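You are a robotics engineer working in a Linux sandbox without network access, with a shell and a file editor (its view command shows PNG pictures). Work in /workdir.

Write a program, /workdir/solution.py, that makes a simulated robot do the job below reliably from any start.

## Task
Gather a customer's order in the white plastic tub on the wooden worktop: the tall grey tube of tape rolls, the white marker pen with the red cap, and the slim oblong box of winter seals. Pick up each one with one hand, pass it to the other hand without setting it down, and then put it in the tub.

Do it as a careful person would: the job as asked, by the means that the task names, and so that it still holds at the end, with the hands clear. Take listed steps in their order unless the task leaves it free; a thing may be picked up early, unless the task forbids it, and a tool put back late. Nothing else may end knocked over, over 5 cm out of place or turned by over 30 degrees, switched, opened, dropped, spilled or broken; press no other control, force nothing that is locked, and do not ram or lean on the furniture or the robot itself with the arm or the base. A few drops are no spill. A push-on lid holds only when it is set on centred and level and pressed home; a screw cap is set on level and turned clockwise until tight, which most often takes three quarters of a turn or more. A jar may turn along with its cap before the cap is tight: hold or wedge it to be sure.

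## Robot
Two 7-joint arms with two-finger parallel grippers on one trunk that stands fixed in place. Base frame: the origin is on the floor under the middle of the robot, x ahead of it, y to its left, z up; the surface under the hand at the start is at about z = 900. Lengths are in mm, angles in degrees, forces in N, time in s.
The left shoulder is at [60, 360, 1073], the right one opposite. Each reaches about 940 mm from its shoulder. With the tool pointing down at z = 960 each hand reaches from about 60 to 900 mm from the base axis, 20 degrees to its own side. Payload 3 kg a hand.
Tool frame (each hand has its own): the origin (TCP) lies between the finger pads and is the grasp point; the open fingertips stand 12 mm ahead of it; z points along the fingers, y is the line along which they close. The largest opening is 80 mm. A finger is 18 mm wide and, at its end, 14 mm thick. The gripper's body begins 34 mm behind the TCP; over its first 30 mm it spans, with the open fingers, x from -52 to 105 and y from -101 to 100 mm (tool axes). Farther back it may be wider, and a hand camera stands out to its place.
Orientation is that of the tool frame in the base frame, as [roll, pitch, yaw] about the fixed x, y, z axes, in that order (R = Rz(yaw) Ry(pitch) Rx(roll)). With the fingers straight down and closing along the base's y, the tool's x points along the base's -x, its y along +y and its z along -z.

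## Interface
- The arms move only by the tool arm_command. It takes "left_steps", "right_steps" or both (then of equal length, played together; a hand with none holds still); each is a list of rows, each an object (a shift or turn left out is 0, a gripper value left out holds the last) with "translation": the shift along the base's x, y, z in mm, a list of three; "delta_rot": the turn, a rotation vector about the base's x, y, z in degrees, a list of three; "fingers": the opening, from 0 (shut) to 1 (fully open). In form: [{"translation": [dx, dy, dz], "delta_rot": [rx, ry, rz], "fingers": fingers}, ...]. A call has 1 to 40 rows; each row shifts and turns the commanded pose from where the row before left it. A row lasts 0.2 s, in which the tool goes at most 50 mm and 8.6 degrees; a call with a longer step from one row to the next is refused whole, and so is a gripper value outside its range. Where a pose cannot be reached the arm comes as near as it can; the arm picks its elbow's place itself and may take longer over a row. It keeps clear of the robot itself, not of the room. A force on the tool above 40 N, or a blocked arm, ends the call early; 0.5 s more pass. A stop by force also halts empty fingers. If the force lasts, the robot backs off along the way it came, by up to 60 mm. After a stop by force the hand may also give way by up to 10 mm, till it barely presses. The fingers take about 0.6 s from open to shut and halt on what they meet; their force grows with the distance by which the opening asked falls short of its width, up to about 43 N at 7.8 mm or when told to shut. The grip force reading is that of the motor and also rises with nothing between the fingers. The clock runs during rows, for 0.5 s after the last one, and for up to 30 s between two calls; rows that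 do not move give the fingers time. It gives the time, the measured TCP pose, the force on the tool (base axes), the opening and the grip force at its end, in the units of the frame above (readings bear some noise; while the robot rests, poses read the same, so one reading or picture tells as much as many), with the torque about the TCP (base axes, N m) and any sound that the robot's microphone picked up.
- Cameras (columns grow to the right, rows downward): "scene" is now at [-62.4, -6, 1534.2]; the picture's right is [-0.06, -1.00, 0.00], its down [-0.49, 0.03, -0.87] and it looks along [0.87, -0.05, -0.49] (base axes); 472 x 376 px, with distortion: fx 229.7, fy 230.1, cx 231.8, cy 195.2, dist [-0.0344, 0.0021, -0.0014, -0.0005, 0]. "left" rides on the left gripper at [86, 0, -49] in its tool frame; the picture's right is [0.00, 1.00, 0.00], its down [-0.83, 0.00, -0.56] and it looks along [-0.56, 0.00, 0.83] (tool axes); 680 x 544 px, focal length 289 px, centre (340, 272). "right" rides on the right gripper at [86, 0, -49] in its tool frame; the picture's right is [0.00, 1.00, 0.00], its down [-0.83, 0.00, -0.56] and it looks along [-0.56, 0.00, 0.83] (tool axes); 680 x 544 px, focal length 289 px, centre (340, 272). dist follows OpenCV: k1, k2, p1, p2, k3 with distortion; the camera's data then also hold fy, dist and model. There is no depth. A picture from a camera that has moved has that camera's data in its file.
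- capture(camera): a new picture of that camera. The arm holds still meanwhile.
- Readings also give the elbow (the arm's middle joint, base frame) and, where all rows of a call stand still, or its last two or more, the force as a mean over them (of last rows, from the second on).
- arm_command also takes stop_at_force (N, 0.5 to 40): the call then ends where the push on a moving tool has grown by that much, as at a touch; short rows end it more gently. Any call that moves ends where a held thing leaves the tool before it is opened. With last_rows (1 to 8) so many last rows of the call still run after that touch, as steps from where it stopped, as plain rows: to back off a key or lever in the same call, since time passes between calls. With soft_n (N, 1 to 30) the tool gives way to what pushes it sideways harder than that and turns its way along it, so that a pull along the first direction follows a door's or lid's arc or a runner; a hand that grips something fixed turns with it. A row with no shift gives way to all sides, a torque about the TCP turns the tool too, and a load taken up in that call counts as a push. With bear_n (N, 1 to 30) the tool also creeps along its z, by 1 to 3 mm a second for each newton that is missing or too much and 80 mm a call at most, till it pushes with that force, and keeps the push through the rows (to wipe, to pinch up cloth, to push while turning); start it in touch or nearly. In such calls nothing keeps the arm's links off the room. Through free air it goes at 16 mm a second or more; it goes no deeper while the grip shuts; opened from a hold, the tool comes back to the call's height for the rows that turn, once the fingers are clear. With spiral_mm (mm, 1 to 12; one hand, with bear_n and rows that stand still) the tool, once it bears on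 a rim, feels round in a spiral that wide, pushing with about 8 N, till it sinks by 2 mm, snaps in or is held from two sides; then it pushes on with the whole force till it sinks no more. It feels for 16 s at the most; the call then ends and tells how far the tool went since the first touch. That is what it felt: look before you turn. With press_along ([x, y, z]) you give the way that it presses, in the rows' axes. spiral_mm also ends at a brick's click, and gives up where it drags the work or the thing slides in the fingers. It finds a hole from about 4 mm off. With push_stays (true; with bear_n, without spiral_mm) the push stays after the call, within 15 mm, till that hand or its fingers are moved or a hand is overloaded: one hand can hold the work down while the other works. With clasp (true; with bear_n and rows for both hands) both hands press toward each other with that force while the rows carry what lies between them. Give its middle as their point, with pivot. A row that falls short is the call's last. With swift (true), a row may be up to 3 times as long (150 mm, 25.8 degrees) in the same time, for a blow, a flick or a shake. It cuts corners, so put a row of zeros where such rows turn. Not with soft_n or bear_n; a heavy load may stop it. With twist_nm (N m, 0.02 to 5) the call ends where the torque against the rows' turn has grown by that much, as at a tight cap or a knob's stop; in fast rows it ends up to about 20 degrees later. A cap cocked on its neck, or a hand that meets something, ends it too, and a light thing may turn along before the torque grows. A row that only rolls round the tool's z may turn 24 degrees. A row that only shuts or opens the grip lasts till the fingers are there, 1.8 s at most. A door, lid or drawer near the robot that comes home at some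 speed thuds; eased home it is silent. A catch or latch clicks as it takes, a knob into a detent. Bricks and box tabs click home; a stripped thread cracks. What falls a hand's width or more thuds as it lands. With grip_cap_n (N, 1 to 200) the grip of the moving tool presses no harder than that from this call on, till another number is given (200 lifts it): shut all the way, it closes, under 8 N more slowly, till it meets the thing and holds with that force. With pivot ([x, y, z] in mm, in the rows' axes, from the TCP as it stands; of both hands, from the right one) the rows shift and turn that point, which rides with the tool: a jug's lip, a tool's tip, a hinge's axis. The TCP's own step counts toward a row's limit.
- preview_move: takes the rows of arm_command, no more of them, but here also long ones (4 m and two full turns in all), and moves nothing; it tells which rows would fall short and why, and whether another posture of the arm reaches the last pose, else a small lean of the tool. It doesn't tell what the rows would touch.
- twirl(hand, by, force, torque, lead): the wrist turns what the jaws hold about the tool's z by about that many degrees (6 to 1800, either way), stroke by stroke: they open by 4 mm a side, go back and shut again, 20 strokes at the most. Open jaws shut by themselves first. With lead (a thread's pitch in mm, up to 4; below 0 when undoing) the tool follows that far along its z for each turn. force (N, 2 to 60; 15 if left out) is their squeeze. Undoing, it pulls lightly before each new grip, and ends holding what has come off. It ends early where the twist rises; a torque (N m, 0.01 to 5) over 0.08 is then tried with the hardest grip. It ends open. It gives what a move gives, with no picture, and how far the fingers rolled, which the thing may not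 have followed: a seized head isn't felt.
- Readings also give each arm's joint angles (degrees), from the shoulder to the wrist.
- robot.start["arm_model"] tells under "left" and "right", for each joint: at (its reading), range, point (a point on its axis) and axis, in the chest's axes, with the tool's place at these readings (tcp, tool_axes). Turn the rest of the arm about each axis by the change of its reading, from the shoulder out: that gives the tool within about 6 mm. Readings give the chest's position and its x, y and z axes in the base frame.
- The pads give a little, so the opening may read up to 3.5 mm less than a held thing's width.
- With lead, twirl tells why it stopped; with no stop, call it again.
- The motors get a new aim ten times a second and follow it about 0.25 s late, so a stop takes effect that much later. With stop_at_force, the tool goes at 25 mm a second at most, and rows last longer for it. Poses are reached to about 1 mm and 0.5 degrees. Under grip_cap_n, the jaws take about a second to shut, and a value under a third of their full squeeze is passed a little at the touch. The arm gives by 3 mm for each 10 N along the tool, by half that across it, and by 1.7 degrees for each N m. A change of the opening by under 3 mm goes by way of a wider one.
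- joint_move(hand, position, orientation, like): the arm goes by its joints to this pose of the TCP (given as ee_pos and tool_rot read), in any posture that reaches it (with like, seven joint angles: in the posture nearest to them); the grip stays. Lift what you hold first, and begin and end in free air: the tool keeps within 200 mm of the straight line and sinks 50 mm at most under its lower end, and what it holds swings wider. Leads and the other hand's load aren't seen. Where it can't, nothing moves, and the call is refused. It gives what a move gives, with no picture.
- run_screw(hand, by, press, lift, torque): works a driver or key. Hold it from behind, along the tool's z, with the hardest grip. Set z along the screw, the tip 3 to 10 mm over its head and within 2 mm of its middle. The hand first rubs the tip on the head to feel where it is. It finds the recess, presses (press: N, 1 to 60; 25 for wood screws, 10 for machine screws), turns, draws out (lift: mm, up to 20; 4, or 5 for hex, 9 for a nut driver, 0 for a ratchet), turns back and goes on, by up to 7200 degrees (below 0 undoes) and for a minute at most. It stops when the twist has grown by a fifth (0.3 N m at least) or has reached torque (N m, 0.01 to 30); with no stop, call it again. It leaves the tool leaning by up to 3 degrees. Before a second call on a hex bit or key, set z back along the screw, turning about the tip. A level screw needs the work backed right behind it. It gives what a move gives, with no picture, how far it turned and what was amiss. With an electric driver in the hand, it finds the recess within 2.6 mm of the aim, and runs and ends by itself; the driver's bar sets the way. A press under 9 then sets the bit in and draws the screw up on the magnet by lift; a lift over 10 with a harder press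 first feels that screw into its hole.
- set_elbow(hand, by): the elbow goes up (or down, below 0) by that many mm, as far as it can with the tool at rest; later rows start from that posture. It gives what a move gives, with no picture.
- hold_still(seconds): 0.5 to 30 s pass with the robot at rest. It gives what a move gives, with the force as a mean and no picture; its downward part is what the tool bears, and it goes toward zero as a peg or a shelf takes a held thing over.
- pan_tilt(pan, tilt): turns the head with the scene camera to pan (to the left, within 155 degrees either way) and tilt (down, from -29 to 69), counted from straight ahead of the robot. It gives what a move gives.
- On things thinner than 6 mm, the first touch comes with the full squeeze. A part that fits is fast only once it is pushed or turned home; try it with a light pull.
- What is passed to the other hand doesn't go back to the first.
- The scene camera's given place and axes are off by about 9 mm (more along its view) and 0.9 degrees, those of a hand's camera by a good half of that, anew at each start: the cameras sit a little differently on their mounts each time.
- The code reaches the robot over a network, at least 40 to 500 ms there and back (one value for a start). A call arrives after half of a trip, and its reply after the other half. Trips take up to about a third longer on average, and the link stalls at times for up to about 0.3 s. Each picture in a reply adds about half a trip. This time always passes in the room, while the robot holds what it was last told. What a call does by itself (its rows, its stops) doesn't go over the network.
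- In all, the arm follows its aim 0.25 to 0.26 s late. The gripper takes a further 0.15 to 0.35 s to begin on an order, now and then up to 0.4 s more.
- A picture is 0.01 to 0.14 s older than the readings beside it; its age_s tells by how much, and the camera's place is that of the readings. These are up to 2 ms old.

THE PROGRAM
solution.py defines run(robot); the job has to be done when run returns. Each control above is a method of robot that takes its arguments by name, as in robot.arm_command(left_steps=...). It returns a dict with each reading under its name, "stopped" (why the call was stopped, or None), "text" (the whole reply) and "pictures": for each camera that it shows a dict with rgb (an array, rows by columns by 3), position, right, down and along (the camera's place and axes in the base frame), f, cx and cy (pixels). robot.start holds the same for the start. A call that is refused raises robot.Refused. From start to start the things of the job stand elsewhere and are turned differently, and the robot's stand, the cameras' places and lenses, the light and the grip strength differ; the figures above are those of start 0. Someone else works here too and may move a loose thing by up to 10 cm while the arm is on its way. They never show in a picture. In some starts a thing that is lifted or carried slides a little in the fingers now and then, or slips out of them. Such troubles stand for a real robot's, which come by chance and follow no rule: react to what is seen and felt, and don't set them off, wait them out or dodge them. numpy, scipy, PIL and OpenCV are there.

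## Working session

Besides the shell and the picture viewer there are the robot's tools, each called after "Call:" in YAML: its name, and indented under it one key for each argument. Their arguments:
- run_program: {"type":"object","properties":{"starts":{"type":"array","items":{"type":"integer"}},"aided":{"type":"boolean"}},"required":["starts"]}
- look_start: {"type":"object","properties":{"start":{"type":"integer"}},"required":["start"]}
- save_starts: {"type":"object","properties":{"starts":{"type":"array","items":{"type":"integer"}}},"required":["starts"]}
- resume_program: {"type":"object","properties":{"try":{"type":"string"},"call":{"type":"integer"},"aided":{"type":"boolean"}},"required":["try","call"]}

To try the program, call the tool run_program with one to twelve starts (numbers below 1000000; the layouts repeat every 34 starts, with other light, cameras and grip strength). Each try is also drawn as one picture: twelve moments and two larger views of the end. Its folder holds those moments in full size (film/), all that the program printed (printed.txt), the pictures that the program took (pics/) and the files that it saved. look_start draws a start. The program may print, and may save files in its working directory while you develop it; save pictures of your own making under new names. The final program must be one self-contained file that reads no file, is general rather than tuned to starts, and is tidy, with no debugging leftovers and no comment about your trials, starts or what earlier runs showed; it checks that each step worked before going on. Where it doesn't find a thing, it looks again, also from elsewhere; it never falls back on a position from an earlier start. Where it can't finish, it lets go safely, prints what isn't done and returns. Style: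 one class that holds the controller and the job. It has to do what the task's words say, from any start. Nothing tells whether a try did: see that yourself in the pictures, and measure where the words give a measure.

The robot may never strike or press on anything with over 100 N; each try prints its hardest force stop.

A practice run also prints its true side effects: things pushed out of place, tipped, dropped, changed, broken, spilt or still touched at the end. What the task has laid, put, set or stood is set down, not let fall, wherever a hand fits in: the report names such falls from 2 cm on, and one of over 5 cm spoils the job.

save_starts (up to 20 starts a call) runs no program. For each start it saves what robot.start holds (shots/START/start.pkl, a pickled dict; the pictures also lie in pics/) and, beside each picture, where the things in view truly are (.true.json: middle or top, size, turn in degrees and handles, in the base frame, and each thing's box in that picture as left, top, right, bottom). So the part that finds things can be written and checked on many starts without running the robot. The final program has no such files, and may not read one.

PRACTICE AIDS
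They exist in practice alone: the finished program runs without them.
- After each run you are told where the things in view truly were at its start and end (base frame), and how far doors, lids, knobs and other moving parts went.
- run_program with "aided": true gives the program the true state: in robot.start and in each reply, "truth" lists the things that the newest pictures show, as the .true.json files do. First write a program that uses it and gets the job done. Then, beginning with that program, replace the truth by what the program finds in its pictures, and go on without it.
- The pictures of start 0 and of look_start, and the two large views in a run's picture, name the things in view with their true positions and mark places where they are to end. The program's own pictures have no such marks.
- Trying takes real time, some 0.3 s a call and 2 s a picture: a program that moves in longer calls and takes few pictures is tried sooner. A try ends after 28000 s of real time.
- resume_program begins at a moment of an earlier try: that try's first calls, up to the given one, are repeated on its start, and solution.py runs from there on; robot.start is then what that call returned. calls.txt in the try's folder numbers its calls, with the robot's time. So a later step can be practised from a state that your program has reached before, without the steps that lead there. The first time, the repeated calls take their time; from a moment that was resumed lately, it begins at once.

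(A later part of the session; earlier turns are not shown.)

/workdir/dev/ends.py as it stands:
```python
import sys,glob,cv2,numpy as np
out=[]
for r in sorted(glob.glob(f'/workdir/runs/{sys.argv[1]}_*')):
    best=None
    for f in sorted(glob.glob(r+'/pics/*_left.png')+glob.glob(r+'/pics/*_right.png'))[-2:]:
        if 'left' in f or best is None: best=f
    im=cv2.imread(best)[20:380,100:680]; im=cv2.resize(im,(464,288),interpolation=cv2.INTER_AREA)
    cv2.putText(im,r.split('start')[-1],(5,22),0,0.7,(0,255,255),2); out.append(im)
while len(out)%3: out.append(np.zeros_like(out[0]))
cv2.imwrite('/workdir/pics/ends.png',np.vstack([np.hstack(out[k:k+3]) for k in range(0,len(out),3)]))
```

View /workdir/pics/ends.png

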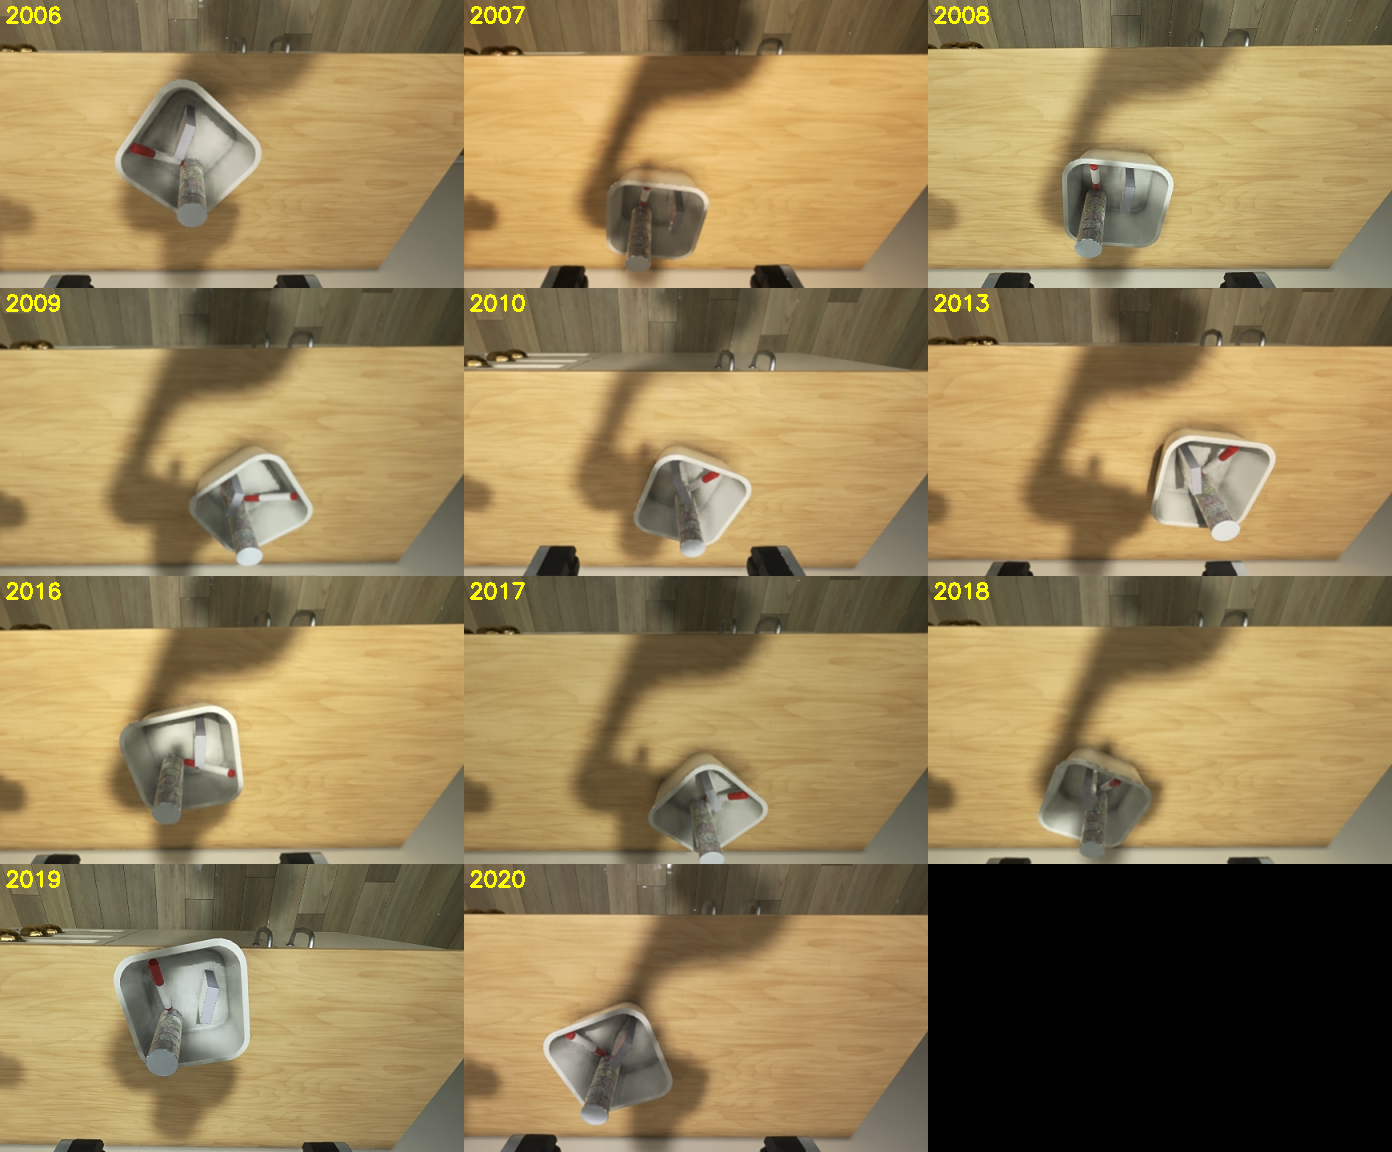

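View /workdir/runs/035_start2019/film.png

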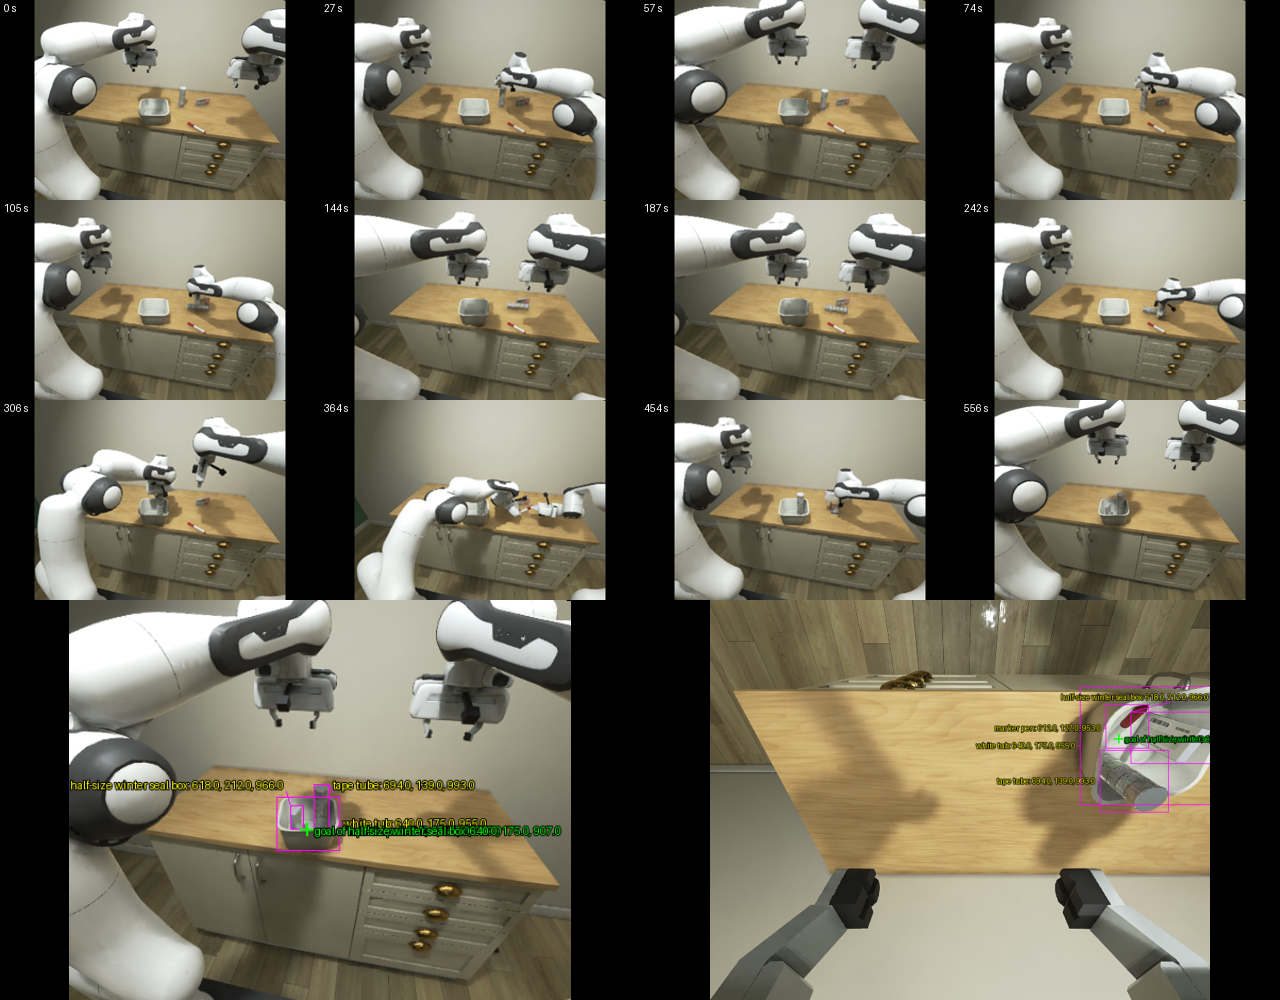

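```bash
cd /workdir && cut -c1-200 runs/035_start2019/calls.txt | sed -n 1,190p; grep -n -i "attempt\|TRIES\|ROUNDS" solution.py
```

```text
1 0.3 s preview_move
2 1.6 s arm_command
3 2.0 s preview_move
4 3.3 s arm_command
5 3.7 s preview_move
6 4.6 s arm_command
7 5.8 s hold_still
8 6.0 s capture
9 6.2 s capture
10 15.5 s preview_move
11 18.6 s arm_command
12 18.9 s preview_move
13 20.5 s arm_command
14 20.9 s preview_move
15 24.0 s arm_command
16 25.2 s hold_still
17 25.4 s capture
18 26.9 s arm_command
19 29.8 s arm_command
20 30.7 s arm_command
21 32.5 s arm_command
22 33.9 s arm_command
23 35.1 s hold_still
24 35.3 s capture
25 36.4 s preview_move
26 39.0 s arm_command
27 40.2 s hold_still
28 40.5 s preview_move
29 43.6 s arm_command
30 44.0 s preview_move
31 46.2 s arm_command
32 47.4 s hold_still
33 47.6 s capture
34 47.9 s capture
35 56.8 s preview_move
36 59.1 s arm_command
37 59.5 s preview_move
38 61.8 s arm_command
39 62.9 s hold_still
40 63.1 s capture
41 65.3 s arm_command
42 68.2 s arm_command
43 69.1 s arm_command
44 71.2 s arm_command
45 73.2 s arm_command
46 74.4 s hold_still
47 74.6 s capture
48 75.7 s preview_move
49 80.2 s arm_command
50 81.4 s hold_still
51 81.7 s preview_move
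52 87.2 s arm_command
53 87.5 s preview_move
54 89.2 s arm_command
55 90.3 s hold_still
56 90.5 s capture
57 90.8 s capture
58 100.0 s preview_move
59 101.7 s arm_command
60 102.1 s preview_move
61 105.3 s arm_command
62 105.9 s preview_move
63 106.8 s arm_command
64 108.0 s hold_still
65 108.2 s capture
66 109.7 s arm_command
67 112.8 s arm_command
68 113.8 s arm_command
69 115.8 s arm_command
70 117.1 s arm_command
71 118.2 s hold_still
72 118.6 s preview_move
73 122.0 s arm_command
74 122.3 s preview_move
75 124.0 s arm_command
76 125.2 s hold_still
77 125.4 s capture
78 125.7 s capture
79 131.5 s preview_move
80 133.8 s arm_command
81 134.1 s preview_move
82 136.4 s arm_command
83 137.6 s hold_still
84 137.8 s capture
85 138.1 s capture
86 143.7 s preview_move
87 146.0 s arm_command
88 146.3 s preview_move
89 151.8 s arm_command
90 153.0 s hold_still
91 153.2 s capture
92 154.6 s arm_command
93 157.5 s arm_command
94 158.3 s arm_command
95 160.1 s arm_command
96 161.4 s arm_command
97 162.6 s hold_still
98 162.8 s capture
99 163.9 s preview_move
100 166.5 s arm_command
101 167.6 s hold_still
102 168.0 s preview_move
103 171.2 s arm_command
104 172.5 s set_elbow
105 172.8 s preview_move
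106 175.9 s arm_command
107 177.1 s hold_still
108 177.3 s capture
109 177.6 s capture
110 187.2 s preview_move
111 189.6 s arm_command
112 190.0 s preview_move
113 193.1 s arm_command
114 194.4 s hold_still
115 194.6 s capture
116 196.2 s arm_command
117 199.3 s arm_command
118 200.2 s arm_command
119 202.0 s arm_command
120 203.3 s arm_command
121 204.4 s hold_still
122 204.8 s capture
123 205.9 s preview_move
124 208.2 s arm_command
125 209.4 s hold_still
126 209.8 s preview_move
127 212.0 s arm_command
128 212.4 s preview_move
129 214.7 s arm_command
130 215.0 s preview_move
131 216.7 s arm_command
132 217.9 s hold_still
133 218.0 s capture
134 218.3 s capture
135 228.4 s preview_move
136 230.7 s arm_command
137 231.1 s preview_move
138 235.0 s arm_command
139 236.2 s hold_still
140 236.3 s capture
141 238.1 s arm_command
142 241.9 s arm_command
143 242.8 s arm_command
144 244.8 s arm_command
145 246.2 s arm_command
146 247.3 s hold_still
147 247.5 s capture
148 248.6 s preview_move
149 250.4 s arm_command
150 250.9 s preview_move
151 251.8 s arm_command
152 252.2 s preview_move
153 257.7 s arm_command
154 258.9 s hold_still
155 259.1 s capture
156 259.4 s capture
157 261.1 s arm_command
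158 263.5 s arm_command
159 264.7 s hold_still
160 264.9 s capture
161 265.2 s capture
162 266.7 s arm_command
163 267.9 s hold_still
164 268.0 s capture
165 268.3 s capture
166 270.8 s arm_command
167 272.1 s arm_command
168 273.6 s arm_command
169 274.0 s preview_move
170 279.5 s arm_command
171 280.1 s preview_move
172 285.8 s arm_command
173 286.2 s preview_move
174 289.3 s arm_command
175 290.5 s hold_still
176 290.7 s capture
177 291.0 s capture
178 293.3 s preview_move
179 294.4 s arm_command
180 300.3 s arm_command
181 302.7 s arm_command
182 304.2 s arm_command
183 305.7 s arm_command
184 307.9 s arm_command
185 309.6 s arm_command
186 310.8 s arm_command
187 312.0 s hold_still
188 312.2 s capture
189 312.5 s capture
190 316.2 s preview_move
287:def minimise(cost, guesses, rng, rounds=4, count=200):
290:    for _ in range(rounds):
633:            best, _ = minimise(cost, guesses, self.rng, rounds=len(spread), count=100)
920:        best, least = minimise(cost, promising(ease, guesses, 700), self.rng, rounds=6, count=120)
959:        best, least = minimise(cost, promising(ease, guesses, 900), self.rng, rounds=6, count=120)
1060:            best, least = minimise(cost, guesses, self.rng, rounds=9, count=100)
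1101:        for attempt, choice in enumerate(islice(cycle(choices), 3 * len(choices))):
1109:            if max(put.cost for put in best.puts) < 5 + 0.6 * attempt:
1162:        best, least = minimise(cost, promising(ease, guesses, 300), self.rng, rounds=8, count=100)
1246:        best, _ = minimise(cost, guesses, self.rng, rounds=2, count=25)
1528:        for attempt in range(4):
1535:            if attempt and close(self.tool[hand], plan.way[0], 25.0, 12.0):
1569:        """Takes one thing through its steps, and tries again or starts over where one goes wrong."""
1571:        for attempt in range(8):
1576:                    if attempt or self.missing():
1577:                        self.survey(attempt // 2)
```

Call:
run_program:
  starts: [2021,2022,2024,2026,2027,2030,2031,2032,2034,2037,2039]
  aided: false

```text
start 2021: the program ran to its end; ended at 348 s after 199 calls; force stops 0; side effects: none; picture: runs/036_start2021/film.png
truly, at the start (base frame, mm): tape tube middle [669.0, -267.0, 989.0], turned 5.0 degrees; white tub middle [818.0, 48.0, 955.0], turned 18.0 degrees; marker pen middle [602.0, -67.0, 909.0], turned -92.0 degrees; half-size winter seal box middle [899.0, -392.0, 930.0], turned 3.0 degrees
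truly, at the end (base frame, mm): tape tube middle [870.0, 25.0, 993.0], turned -44.0 degrees; white tub middle [818.0, 48.0, 955.0], turned 18.0 degrees; marker pen middle [792.0, 2.0, 953.0], turned 10.0 degrees; half-size winter seal box middle [789.0, 76.0, 966.0], turned -20.0 degrees
truly, parts that move: top drawer slides from 0 (shut) to 475 (open) mm: 0 at the start, 0 to 0 on the way, 0 at the end; second drawer slides from 0 (shut) to 475 (open) mm: 0 at the start, 0 to 0 on the way, 0 at the end
Setback with the box: the box has slid to the fingertips.
Done: the tube was passed and is in the tub.
Done: the pen was passed and is in the tub.
Done: the box was passed and is in the tub.

start 2022: the program ran to its end; ended at 487 s after 261 calls; force stops 0; side effects: none; picture: runs/036_start2022/film.png
truly, at the start (base frame, mm): tape tube middle [618.0, -293.0, 989.0], turned 139.0 degrees; white tub middle [607.0, 290.0, 955.0], turned 70.0 degrees; marker pen middle [692.0, 4.0, 909.0], turned 168.0 degrees; half-size winter seal box middle [680.0, -145.0, 930.0], turned -170.0 degrees
truly, at the end (base frame, mm): tape tube middle [669.0, 312.0, 993.0], turned -128.0 degrees; white tub middle [607.0, 290.0, 955.0], turned 70.0 degrees; marker pen middle [587.0, 331.0, 949.0], turned -12.0 degrees; half-size winter seal box middle [567.0, 261.0, 966.0], turned 11.0 degrees
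truly, parts that move: top drawer slides from 0 (shut) to 475 (open) mm: 0 at the start, 0 to 0 on the way, 0 at the end; second drawer slides from 0 (shut) to 475 (open) mm: 0 at the start, 0 to 0 on the way, 0 at the end
Setback with the box: the box slipped out.
Setback with the box: the box slipped out.
Done: the tube was passed and is in the tub.
Done: the pen was passed and is in the tub.
Done: the box was passed and is in the tub.

start 2024: the program ran to its end; ended at 279 s after 184 calls; force stops 0; side effects: none; picture: runs/036_start2024/film.png
truly, at the start (base frame, mm): tape tube middle [759.0, -149.0, 989.0], turned -6.0 degrees; white tub middle [796.0, 272.0, 955.0], turned 18.0 degrees; marker pen middle [588.0, -68.0, 909.0], turned 180.0 degrees; half-size winter seal box middle [757.0, 37.0, 930.0], turned -2.0 degrees
truly, at the end (base frame, mm): tape tube middle [850.0, 258.0, 993.0], turned -59.0 degrees; white tub middle [796.0, 272.0, 955.0], turned 18.0 degrees; marker pen middle [771.0, 231.0, 952.0], turned -162.0 degrees; half-size winter seal box middle [746.0, 299.0, 966.0], turned 17.0 degrees
truly, parts that move: top drawer slides from 0 (shut) to 475 (open) mm: 0 at the start, 0 to 0 on the way, 0 at the end; second drawer slides from 0 (shut) to 475 (open) mm: 0 at the start, 0 to 0 on the way, 0 at the end
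Setback with the tube: the tube slipped out.
Done: the tube was passed and is in the tub.
Done: the pen was passed and is in the tub.
Done: the box was passed and is in the tub.

start 2026: the program ran to its end; ended at 283 s after 159 calls; force stops 0; side effects: none; picture: runs/036_start2026/film.png
truly, at the start (base frame, mm): tape tube middle [614.0, -380.0, 989.0], turned 30.0 degrees; white tub middle [691.0, 267.0, 955.0], turned -128.0 degrees; marker pen middle [616.0, -210.0, 909.0], turned 179.0 degrees; half-size winter seal box middle [607.0, -46.0, 930.0], turned 126.0 degrees
truly, at the end (base frame, mm): tape tube middle [756.0, 274.0, 993.0], turned 147.0 degrees; white tub middle [694.0, 267.0, 955.0], turned -128.0 degrees; marker pen middle [689.0, 321.0, 953.0], turned -33.0 degrees; half-size winter seal box middle [655.0, 245.0, 966.0], turned 5.0 degrees
truly, parts that move: top drawer slides from 0 (shut) to 475 (open) mm: 0 at the start, 0 to 0 on the way, 0 at the end; second drawer slides from 0 (shut) to 475 (open) mm: 0 at the start, 0 to 0 on the way, 0 at the end
Done: the tube was passed and is in the tub.
Done: the pen was passed and is in the tub.
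Done: the box was passed and is in the tub.

start 2027: the program ran to its end; ended at 326 s after 182 calls; force stops 0; side effects: none; picture: runs/036_start2027/film.png
truly, at the start (base frame, mm): tape tube middle [736.0, -73.0, 989.0], turned -176.0 degrees; white tub middle [774.0, 124.0, 955.0], turned -43.0 degrees; marker pen middle [555.0, -15.0, 909.0], turned -135.0 degrees; half-size winter seal box middle [695.0, -146.0, 930.0], turned -174.0 degrees
truly, at the end (base frame, mm): tape tube middle [836.0, 128.0, 993.0], turned 159.0 degrees; white tub middle [774.0, 124.0, 955.0], turned -43.0 degrees; marker pen middle [776.0, 73.0, 953.0], turned 41.0 degrees; half-size winter seal box middle [744.0, 148.0, 966.0], turned 16.0 degrees
truly, parts that move: top drawer slides from 0 (shut) to 475 (open) mm: 0 at the start, 0 to 0 on the way, 0 at the end; second drawer slides from 0 (shut) to 475 (open) mm: 0 at the start, 0 to 0 on the way, 0 at the end
Setback with the pen: the pen slipped out.
Done: the tube was passed and is in the tub.
Done: the pen was passed and is in the tub.
Done: the box was passed and is in the tub.

start 2030: the program ran to its end; ended at 253 s after 158 calls; force stops 0; side effects: none; picture: runs/036_start2030/film.png
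truly, at the start (base frame, mm): tape tube middle [862.0, -178.0, 989.0], turned 140.0 degrees; white tub middle [818.0, 1.0, 955.0], turned 171.0 degrees; marker pen middle [524.0, 120.0, 909.0], turned -71.0 degrees; half-size winter seal box middle [785.0, -332.0, 930.0], turned -146.0 degrees
truly, at the end (base frame, mm): tape tube middle [846.0, -29.0, 993.0], turned -139.0 degrees; white tub middle [818.0, 1.0, 955.0], turned 171.0 degrees; marker pen middle [770.0, -17.0, 959.0], turned -8.0 degrees; half-size winter seal box middle [782.0, 47.0, 966.0], turned 116.0 degrees
truly, parts that move: top drawer slides from 0 (shut) to 475 (open) mm: 0 at the start, 0 to 0 on the way, 0 at the end; second drawer slides from 0 (shut) to 475 (open) mm: 0 at the start, 0 to 0 on the way, 0 at the end; right stock cupboard door turns from 0 (shut) to 108 (open) degrees: 0 at the start, 0 to 0 on the way, 0 at the end
Done: the tube was passed and is in the tub.
Done: the pen was passed and is in the tub.
Done: the box was passed and is in the tub.

start 2031: the program ran to its end; ended at 265 s after 162 calls; force stops 0; side effects: none; picture: runs/036_start2031/film.png
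truly, at the start (base frame, mm): tape tube middle [581.0, -136.0, 989.0], turned -175.0 degrees; white tub middle [798.0, 331.0, 955.0], turned 84.0 degrees; marker pen middle [631.0, -6.0, 909.0], turned 146.0 degrees; half-size winter seal box middle [662.0, -216.0, 930.0], turned 78.0 degrees
truly, at the end (base frame, mm): tape tube middle [844.0, 337.0, 993.0], turned -158.0 degrees; white tub middle [798.0, 331.0, 955.0], turned 84.0 degrees; marker pen middle [762.0, 346.0, 953.0], turned 168.0 degrees; half-size winter seal box middle [755.0, 285.0, 966.0], turned -117.0 degrees
truly, parts that move: top drawer slides from 0 (shut) to 475 (open) mm: 0 at the start, 0 to 0 on the way, 0 at the end; second drawer slides from 0 (shut) to 475 (open) mm: 0 at the start, 0 to 0 on the way, 0 at the end
Done: the tube was passed and is in the tub.
Done: the pen was passed and is in the tub.
Done: the box was passed and is in the tub.

start 2032: the program ran to its end; ended at 315 s after 164 calls; force stops 0; side effects: none; picture: runs/036_start2032/film.png
truly, at the start (base frame, mm): tape tube middle [768.0, -303.0, 989.0], turned -27.0 degrees; white tub middle [749.0, 271.0, 955.0], turned -26.0 degrees; marker pen middle [557.0, -98.0, 909.0], turned 67.0 degrees; half-size winter seal box middle [873.0, -34.0, 930.0], turned 72.0 degrees
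truly, at the end (base frame, mm): tape tube middle [798.0, 286.0, 993.0], turned -148.0 degrees; white tub middle [749.0, 271.0, 955.0], turned -26.0 degrees; marker pen middle [726.0, 318.0, 956.0], turned -26.0 degrees; half-size winter seal box middle [713.0, 251.0, 966.0], turned 33.0 degrees
truly, parts that move: top drawer slides from 0 (shut) to 475 (open) mm: 0 at the start, 0 to 0 on the way, 0 at the end; second drawer slides from 0 (shut) to 475 (open) mm: 0 at the start, 0 to 0 on the way, 0 at the end; right stock cupboard door turns from 0 (shut) to 108 (open) degrees: 0 at the start, 0 to 0 on the way, 0 at the end
Done: the tube was passed and is in the tub.
Done: the pen was passed and is in the tub.
Done: the box was passed and is in the tub.

start 2034: the program ran to its end; ended at 244 s after 159 calls; force stops 0; side effects: none; picture: runs/036_start2034/film.png
truly, at the start (base frame, mm): tape tube middle [717.0, -5.0, 989.0], turned -6.0 degrees; white tub middle [883.0, 223.0, 955.0], turned -111.0 degrees; marker pen middle [599.0, 242.0, 909.0], turned 79.0 degrees; half-size winter seal box middle [921.0, -225.0, 930.0], turned 102.0 degrees
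truly, at the end (base frame, mm): tape tube middle [938.0, 240.0, 993.0], turned 2.0 degrees; white tub middle [883.0, 223.0, 955.0], turned -111.0 degrees; marker pen middle [861.0, 267.0, 954.0], turned 160.0 degrees; half-size winter seal box middle [834.0, 200.0, 966.0], turned -158.0 degrees
truly, parts that move: top drawer slides from 0 (shut) to 475 (open) mm: 0 at the start, 0 to 0 on the way, 0 at the end; second drawer slides from 0 (shut) to 475 (open) mm: 0 at the start, 0 to 0 on the way, 0 at the end; right stock cupboard door turns from 0 (shut) to 108 (open) degrees: 0 at the start, 0 to 0 on the way, 0 at the end
Done: the tube was passed and is in the tub.
Done: the pen was passed and is in the tub.
Done: the box was passed and is in the tub.

start 2037: the program ran to its end; ended at 303 s after 161 calls; force stops 0; side effects: none; picture: runs/036_start2037/film.png
truly, at the start (base frame, mm): tape tube middle [660.0, -164.0, 989.0], turned -99.0 degrees; white tub middle [652.0, 268.0, 955.0], turned -180.0 degrees; marker pen middle [708.0, -30.0, 909.0], turned 52.0 degrees; half-size winter seal box middle [807.0, -213.0, 930.0], turned 59.0 degrees
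truly, at the end (base frame, mm): tape tube middle [698.0, 221.0, 993.0], turned -68.0 degrees; white tub middle [655.0, 266.0, 955.0], turned -180.0 degrees; marker pen middle [617.0, 223.0, 954.0], turned -179.0 degrees; half-size winter seal box middle [633.0, 290.0, 966.0], turned -57.0 degrees
truly, parts that move: top drawer slides from 0 (shut) to 475 (open) mm: 0 at the start, 0 to 0 on the way, 0 at the end; second drawer slides from 0 (shut) to 475 (open) mm: 0 at the start, 0 to 0 on the way, 0 at the end
Done: the tube was passed and is in the tub.
Done: the pen was passed and is in the tub.
Done: the box was passed and is in the tub.

start 2039: the program ran to its end; ended at 310 s after 156 calls; force stops 0; side effects: none; picture: runs/036_start2039/film.png
truly, at the start (base frame, mm): tape tube middle [849.0, -349.0, 989.0], turned -42.0 degrees; white tub middle [790.0, 221.0, 955.0], turned 116.0 degrees; marker pen middle [574.0, 99.0, 909.0], turned 99.0 degrees; half-size winter seal box middle [709.0, -158.0, 930.0], turned -58.0 degrees
truly, at the end (base frame, mm): tape tube middle [849.0, 199.0, 993.0], turned 36.0 degrees; white tub middle [790.0, 221.0, 955.0], turned 116.0 degrees; marker pen middle [814.0, 274.0, 953.0], turned -63.0 degrees; half-size winter seal box middle [748.0, 237.0, 966.0], turned 155.0 degrees
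truly, parts that move: top drawer slides from 0 (shut) to 475 (open) mm: 0 at the start, 0 to 0 on the way, 0 at the end; second drawer slides from 0 (shut) to 475 (open) mm: 0 at the start, 0 to 0 on the way, 0 at the end; right stock cupboard door turns from 0 (shut) to 108 (open) degrees: 0 at the start, 0 to 0 on the way, 0 at the end
Done: the tube was passed and is in the tub.
Done: the pen was passed and is in the tub.
Done: the box was passed and is in the tub.
```

```bash
cd /workdir && python3 dev/ends.py 036 && for b in 034 035 036; do echo "== $b"; grep -H Setback runs/${b}_start*/printed.txt | sed 's#runs/##; s#/printed.txt##' | sort | uniq -c; done; md5sum solution.py; sed -n 1560,1629p solution.py
```

```text
== 034
      1 034_start2011:Setback with the tube: the tube slipped out.
      1 034_start2012:Setback with the tube: the tube slipped out.
      1 034_start2015:Setback with the pen: the pen slipped out.
      2 034_start2015:Setback with the tube: the tube slipped out.
      3 034_start2023:Setback with the box: the box slipped out.
      1 034_start2023:Setback with the tube: the tube slipped out.
      3 034_start2028:Setback with the pen: the pen slipped out.
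      3 034_start2029:Setback with the tube: the tube slipped out.
      1 034_start2033:Setback with the tube: the tube slipped out.
== 035
      1 035_start2008:Setback with the box: the box slipped out.
      1 035_start2008:Setback with the tube: the tube slipped out.
      1 035_start2017:Setback with the box: the box has slid to the fingertips.
      1 035_start2019:Setback with the box: the box slipped out.
      5 035_start2019:Setback with the tube: the tube slipped out.
== 036
      1 036_start2021:Setback with the box: the box has slid to the fingertips.
      2 036_start2022:Setback with the box: the box slipped out.
      1 036_start2024:Setback with the tube: the tube slipped out.
      1 036_start2027:Setback with the pen: the pen slipped out.
cc32b2d0ce29e06cea7b28ae4109c749  solution.py
        hand = self.held.hand
        try:
            self.park(OTHER[hand])
            self.travel(hand, moved(self.plan_aside(), 50 * UP))
        finally:
            if self.held:
                self.set_down()

    def pack(self, name):
        """Takes one thing through its steps, and tries again or starts over where one goes wrong."""
        stuck = 0
        for attempt in range(8):
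            try:
                if self.held and (stuck > 2 or self.held.name != name):
                    self.set_aside()
                if not self.held:
                    if attempt or self.missing():
                        self.survey(attempt // 2)
                    if name not in self.places or name in self.packed:
                        return
                    self.pick(name)
                if self.held.put is None:
                    self.set_aside()
                    continue
                if not self.held.passed:
                    self.hand_over()
                self.put()
                return
            except (RuntimeError, self.robot.Refused) as trouble:
                print(f"Setback with the {name}: {trouble}.")
                stuck = stuck + 1 if self.held else 0

    def check_result(self):
        """Empties the hands, looks that nothing is left outside the tub, and leaves them high above it."""
        if self.held:
            self.set_aside()
        if self.packed & self.unconfirmed and "tub" in self.places:
            self.look_into_tub(self.packed & self.unconfirmed)
        self.survey()

    def report(self):
        for name in ORDER:
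            if name not in self.packed:
                print(f"Not done: the {name} is not in the tub.")
            elif name not in self.givers:
                print(f"Not done: the {name} got into the tub without being passed.")
            elif name in self.unconfirmed:
                print(f"Not confirmed: the {name} was passed and set down in the tub, but is not made out there.")
            else:
                print(f"Done: the {name} was passed and is in the tub.")

    def do_job(self):
        """Packs the things in turn, goes back for any that is still out, and says how it ended."""
        for _ in range(3):
            try:
                if self.worktop is None:
                    self.find_worktop()
                for name in ORDER:
                    if name not in self.packed:
                        self.pack(name)
                self.check_result()
                if len(self.packed) == len(ORDER):
                    break
            except (RuntimeError, self.robot.Refused) as trouble:
                print(f"Setback: {trouble}.")
        self.report()


def run(robot):
    OrderPacker(robot).do_job()
```

View /workdir/pics/ends.png

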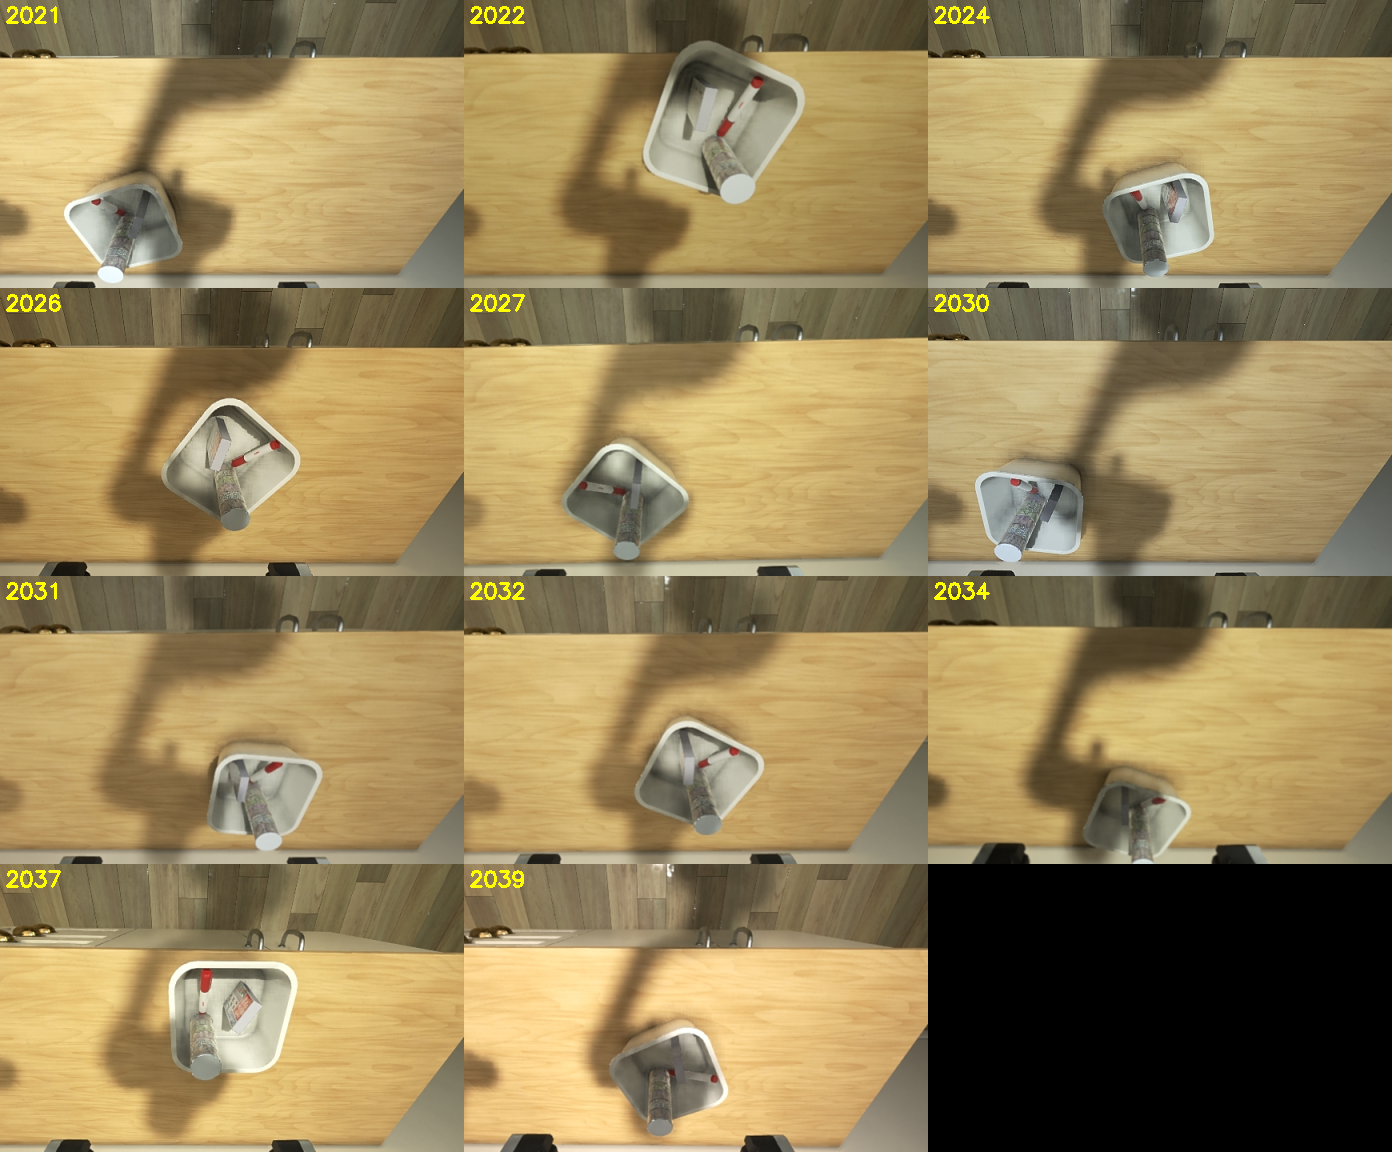

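```bash
cd /workdir && grep -n -i -E "open\(|pickle|truth|imwrite|imread|np\.load|np\.save|sleep|debug|TODO|^import|^from|^class " solution.py; python3 -m pyflakes solution.py 2>&1 | head; sed -n 1250,1560p solution.py
```

```text
6:from collections import namedtuple
7:from copy import copy
8:from itertools import cycle, islice, product
9:from types import SimpleNamespace
11:import cv2
12:import numpy as np
13:from scipy.optimize import least_squares
14:from scipy.spatial.transform import Rotation
467:class OrderPacker:
python3.13: No module named pyflakes
            raise RuntimeError(f"no clear way for the {hand} hand")
        return list(tools[0, 1:])


    # ------------------------------------------------------------ moving

    def rows(self, hand, poses, step, angle=7.5):
        """Rows of arm_command that take a hand along poses."""
        rows, now = [], self.tool[hand]
        for pose, following in zip(poses, list(poses[1:]) + [None]):
            if following is not None and close(now, following, step, angle):
                continue
            offset, rotvec = (pose - now)[:3, 3], rotvec_between(now, pose)
            count = int(max(np.linalg.norm(offset) / step, np.linalg.norm(rotvec) / angle)) + 1
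            rows += count * [{"translation": (offset / count).tolist(), "delta_rot": (rotvec / count).tolist()}]
            now = pose
        return rows

    def command(self, hand, rows, **options):
        """Runs rows; tells whether they ran to their end."""
        reply = self.robot.arm_command(**{f"{hand}_steps": rows}, **options)
        stopped = reply["stopped"]
        if stopped and self.held and "left the tool" in stopped:
            reply = self.robot.hold_still(seconds=0.5)
        self.read(reply)
        return not stopped

    def follow(self, hand, poses, step=40.0, gap=None, **options):
        """Moves along poses; tells whether nothing stopped the hand."""
        rows = self.rows(hand, poses, step)
        if gap is not None:
            rows[0] = {**rows[0], "fingers": gap / FULL_GAP}
        return all(self.command(hand, rows[k:k + 40], **options) for k in range(0, len(rows), 40))

    def feel(self, hand, poses, step=5.0):
        """Moves slowly along poses, and stops at a touch."""
        return self.follow(hand, poses, step, stop_at_force=4.0)

    def set_gap(self, hand, gap):
        self.command(hand, [{"fingers": min(gap / FULL_GAP, 1.0)}])

    def reachable(self, hand, poses):
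        rows = self.rows(hand, poses, 150.0, 16.0)
        return "fall short" not in self.robot.preview_move(**{f"{hand}_steps": rows[:40]})["text"]

    def travel(self, hand, goal, gap=None):
        """Goes to a pose through free air; empty jaws open to `gap` on the way."""
        gap, step = (None, 32.0) if self.carries(hand) else (gap, 48.0)
        for _ in range(3):
            if close(self.tool[hand], goal, 4.0, 2.0):
                break
            path = self.plan_path(hand, goal, max(gap or 0.0, self.gap[hand]))
            if self.reachable(hand, path) and not self.follow(hand, path, step, gap):
                raise RuntimeError(f"the {hand} hand is stopped on its way")
            self.raise_elbow(hand)
        if not close(self.tool[hand], goal, 8.0, 4.0):
            raise RuntimeError(f"the {hand} hand cannot get where it should")
        if gap is not None and abs(gap - self.gap[hand]) > 3:
            self.set_gap(hand, gap)

    def raise_elbow(self, hand):
        """Brings an elbow that has swung aside back to the top, where the plans expect it."""
        astray = posture(hand, self.tool[hand]).balls[0] - self.elbow[hand]
        if np.linalg.norm(astray) > 70 and astray[2] > 8:
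            self.read(self.robot.set_elbow(hand=hand, by=float(astray[2])))

    def unwind(self, hand):
        """High up in free air, undoes a twist of the upper arm against the shoulder."""
        third, fourth = self.joints[hand][2:4]
        if abs(third) > 45 and not self.carries(hand):
            pose = self.tool[hand]
            self.read(self.robot.joint_move(
                hand=hand, position=pose[:3, 3].tolist(),
                orientation=Rotation.from_matrix(pose[:3, :3]).as_euler("xyz", True).tolist(),
                like=[0.0, 5.0, 0.0, fourth, 0.0, 90.0, float(posture(hand, pose).roll)]))

    def touch_down(self, hand, goal):
        """Lowers the carried thing the last bit to a goal until it bears on what is under it."""
        self.feel(hand, [moved(goal, -16 * UP)], 2.0)
        for _ in range(4):
            self.command(hand, [{"translation": [0, 0, -0.7]}] + 3 * [{"translation": [0, 0, 0]}])
            if self.force[hand][2] > 1.5:
                break

    def let_go(self, hand):
        """Opens the jaws and draws them off the thing."""
        self.held = None
        self.set_gap(hand, self.gap[hand] + RELEASE)
        clear = moved(self.tool[hand], 40 * unit(UP - self.tool[hand][:3, 2]))
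        self.follow(hand, [clear], 8.0)
        self.follow(hand, [moved(clear, 50 * unit(UP - 0.5 * clear[:3, 2]))], 25.0)

    def set_down(self):
        """Lowers the carried thing straight onto what is under it, and lets go."""
        hand = self.held.hand
        goal = lowered(self.carried(), SHAPES[self.held.name], TOP) @ inverse(self.held.pose)
        if goal[2, 3] + 10 > self.tool[hand][2, 3] or self.feel(hand, [moved(goal, 10 * UP)]):
            self.touch_down(hand, moved(goal, -20 * UP))
        self.let_go(hand)

    def side_pose(self, hand, x, y, z, heading=0.0):
        """A pose with the fingers down, given for the left hand and mirrored for the right."""
        return shift(x, SIDE[hand] * y, z) @ turn("z", SIDE[hand] * heading) @ turn("y", 180)

    def park(self, hand):
        self.travel(hand, self.side_pose(hand, 610, 520, TOP + 350), FULL_GAP)
        self.unwind(hand)

    def spread_hands(self, *spot):
        """Takes each hand to its own side, first the one that reaches farther across."""
        for hand in sorted(OTHER, key=lambda hand: SIDE[hand] * self.tool[hand][1, 3]):
            self.travel(hand, self.side_pose(hand, *spot), FULL_GAP)

    def watch_tub(self, hand, way):
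        """Puts the free hand where it sees into the tub and is clear of the other's way."""
        x, y = self.places["tub"][0, 3], SIDE[hand] * self.places["tub"][1, 3]
        for aside, ahead in product((270, 330, 390, 450), np.minimum(x - 60, (660, 600, 540))):
            pose = self.side_pose(hand, ahead, y + aside, TOP + 350, np.degrees(np.arctan2(-aside, x - ahead)))
            room = np.min(self.apart(OTHER[hand], way, FULL_GAP, pose, FULL_GAP))
            if room > 50 and posture(hand, pose).strain < 0.7:
                self.travel(hand, pose, FULL_GAP)
                return

    # ------------------------------------------------------------ the job

    def find_worktop(self):
        """Measures the worktop in the first pictures, or else from higher up."""
        self.measure_worktop([self.view_of(hand, self.robot.start["pictures"][hand]) for hand in OTHER])
        for _ in range(2):
            if self.worktop is None:
                self.wood = {}
                for hand in OTHER:
                    self.follow(hand, [moved(self.tool[hand], (30, 0, 50))])
                self.measure_worktop(self.look(*OTHER))
        if self.worktop is None:
            raise RuntimeError("the worktop is not seen")

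    def survey(self, first=0):
        """Looks over the worktop from one viewpoint after another until everything is found."""
        viewpoints = VIEWPOINTS[first:] + VIEWPOINTS[:first]
        self.spread_hands(*viewpoints[0])
        self.places = {name: pose for name, pose in self.places.items() if name == "tub" or name in self.packed}
        for spot in viewpoints:
            self.spread_hands(*spot)
            views = self.look(*OTHER)
            self.recheck(views)
            tub = None if "tub" in self.places else self.search("tub", views)
            if tub:
                self.note_place("tub", tub.pose)
            self.identify(views)
            if not self.missing():
                return
        if "tub" not in self.places:
            raise RuntimeError("the tub is not seen")
        if not self.held:
            self.look_into_tub(self.missing())

    def look_into_tub(self, names):
        """Looks for things in the tub from close above it."""
        hand, views = "left" if self.places["tub"][1, 3] > 0 else "right", []
        self.park(OTHER[hand])
        for side in (-1, 1):
            self.travel(hand, self.plan_view(hand, side), FULL_GAP)
            views += self.look(hand)
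        for name in names:
            self.confirm(name, views)

    def confirm(self, name, views):
        """Counts a thing as packed if the views show it in the tub."""
        fit = self.search_tub(name, views, self.places.get(name))
        if fit:
            self.places[name] = fit.pose
            self.packed.add(name)
            self.unconfirmed.discard(name)

    def drag(self, name):
        """Draws a lying thing that no hand can grasp to where one can."""
        plan = min((self.plan_drag(name, hand) for hand in OTHER), key=lambda plan: plan.cost)
        if plan.cost > INFEASIBLE or self.places[name][2, 3] > TOP + 28:
            raise RuntimeError(f"the {name} cannot be taken from where it is")
        hand = plan.hand
        self.park(OTHER[hand])
        self.travel(hand, moved(plan.tool, 30 * UP), 0.0)
        self.feel(hand, [moved(plan.tool, -6 * UP)], 3.0)
        if close(self.tool[hand], plan.tool, 5.0, 3.0):
            self.follow(hand, [moved(self.tool[hand], plan.pull)], 8.0, bear_n=5.0, press_along=[0, 0, -1])
        self.follow(hand, [moved(self.tool[hand], 60 * UP)], 20.0)

    def pick(self, name):
        """Lifts a thing, with a plan for the tub or, where there is none, to bring it within reach."""
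        grasp, put = self.plan_packing(name)
        if max(grasp.cost, put.cost) > INFEASIBLE:
            grasp, put = min((self.plan_grasp(name, hand) for hand in OTHER), key=lambda grasp: grasp.cost), None
            if grasp.cost > INFEASIBLE:
                self.drag(name)
                raise RuntimeError(f"the {name} had to be drawn out first")
        hand = grasp.hand
        self.park(OTHER[hand])
        for _ in range(3):
            self.travel(hand, grasp.tool @ shift(z=-HOVER), grasp.gap)
            before = dict(self.places)
            self.recheck(self.look(hand))
            if self.places.keys() != before.keys():
                raise RuntimeError("something has been moved")
            if all(close(before[each], self.places[each], 8.0 if each == name else 20.0, 10.0) for each in before):
                break
            grasp = self.plan_grasp(name, hand)
            if grasp.cost > INFEASIBLE:
                raise RuntimeError(f"the {name} has been moved out of reach")
        else:
            raise RuntimeError(f"the {name} does not stay where it is")
        tool = self.places[name] @ inverse(before[name]) @ grasp.tool
        self.follow(hand, [tool @ shift(z=-55.0)], 20.0)
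        self.feel(hand, [tool])
        if not close(self.tool[hand], tool, 5.0, 3.0):
            self.follow(hand, [tool @ shift(z=-HOVER)], 20.0)
            raise RuntimeError(f"the way to the {name} is not free")
        if not close(self.tool[hand], tool, 0.8, 1.0):
            self.follow(hand, [tool])
        self.set_gap(hand, 0.0)
        if abs(self.gap[hand] - grasp.width) > 7:
            self.set_gap(hand, grasp.gap)
            self.follow(hand, [tool @ shift(z=-HOVER)], 20.0)
            raise RuntimeError(f"the {name} is not in the jaws")
        del self.places[name]
        self.held = SimpleNamespace(name=name, hand=hand, pose=grasp.hold, passed=False, put=put)
        self.follow(hand, [moved(self.tool[hand], 35 * unit(2 * UP - tool[:3, 2]))], 12.0)
        self.measure_hold(self.look(hand))
        pads = (inverse(np.stack([grasp.hold, self.held.pose])) @ shift(z=4.0))[:, :3, 3]
        planned, actual = distance(SHAPES[name], pads)
        if actual > max(planned + 6, 0):
            self.set_down()
            raise RuntimeError(f"the {name} has slid to the fingertips")

    def hand_over(self):
        """Passes the carried thing in mid-air. The giver opens only when the taker has it."""
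        held = self.held
        giver, taker = held.hand, OTHER[held.hand]
        width = 2 * SHAPES[held.name].half[1]
        gap = min(width + 34, FULL_GAP)
        meeting = self.plan_pass(held.put.hold, gap)
        if meeting.cost > INFEASIBLE:
            raise RuntimeError(f"the hands have no room to pass the {held.name}")
        self.travel(giver, meeting.giver)
        self.travel(taker, meeting.taker @ shift(z=-HOVER), gap)
        try:
            for _ in range(4):
                if not self.measure_hold(self.look(*OTHER)):
                    raise RuntimeError(f"the {held.name} is not made out in the jaws")
                goal = self.carried() @ meeting.grip
                if close(self.tool[taker], goal, 4.0, 5.0):
                    break
                if self.apart(taker, goal, gap, self.tool[giver], self.gap[giver] + RELEASE)[0] < 4 \
                        or not close(meeting.taker, goal, 30.0, 15.0):
                    raise RuntimeError(f"the {held.name} has shifted in the jaws")
                behind = (inverse(goal) @ self.tool[taker])[2, 3]
                if behind < -45:
                    self.follow(taker, [goal @ shift(z=-45.0)], 15.0)
                if not self.feel(taker, [goal]):
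                    raise RuntimeError(f"the way to the {held.name} is not free")
            self.set_gap(taker, 0.0)
            if abs(self.gap[taker] - width) > 7:
                self.set_gap(taker, gap)
                raise RuntimeError(f"the {taker} hand has missed the {held.name}")
        except RuntimeError:
            self.follow(taker, [self.tool[taker] @ shift(z=-40.0)], 15.0)
            raise
        held.pose = inverse(self.tool[taker]) @ self.carried()
        held.hand, held.passed = taker, True
        self.givers[held.name] = giver
        self.set_gap(giver, self.gap[giver] + RELEASE)
        self.follow(giver, [self.tool[giver] @ shift(z=-HOVER)], 18.0)

    def put(self):
        """Brings the carried thing over the tub, looks again, and lets go once it touches the floor."""
        held = self.held
        name, hand = held.name, held.hand
        self.park(OTHER[hand])
        for attempt in range(4):
            if "tub" not in self.places:
                self.survey()
                self.park(OTHER[hand])
            plan = held.put = self.plan_put(name, hand, held.pose, held.put)
            if plan.cost > INFEASIBLE:
                raise RuntimeError(f"the {name} does not go into the tub as it is held")
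            if attempt and close(self.tool[hand], plan.way[0], 25.0, 12.0):
                break
            self.travel(hand, plan.way[0])
            self.watch_tub(OTHER[hand], plan.way)
            views = self.look(*OTHER)
            self.measure_hold(views)
            self.recheck(views)
        else:
            raise RuntimeError(f"the {name} does not come to rest over the tub")
        self.travel(hand, plan.way[0])
        final = plan.way[-1]
        self.feel(hand, list(plan.way[1:-1]) + [moved(final, 10 * UP)])
        if self.tool[hand][2, 3] - final[2, 3] > 25:
            self.blocked.append(final[:2, 3])
            self.follow(hand, [pose for pose in plan.way[::-1] if pose[2, 3] > self.tool[hand][2, 3] - 5], 12.0)
            raise RuntimeError(f"the way into the tub is not free for the {name}")
        self.touch_down(hand, final)
        self.places[name], self.blocked = settled(name, self.carried(), self.places["tub"]), []
        self.packed.add(name)
        self.unconfirmed.add(name)
        self.let_go(hand)
        self.confirm(name, self.look(*OTHER))

    def set_aside(self):
        """Sets the carried thing down on a free part of the worktop, or else where it is."""
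        hand = self.held.hand
```

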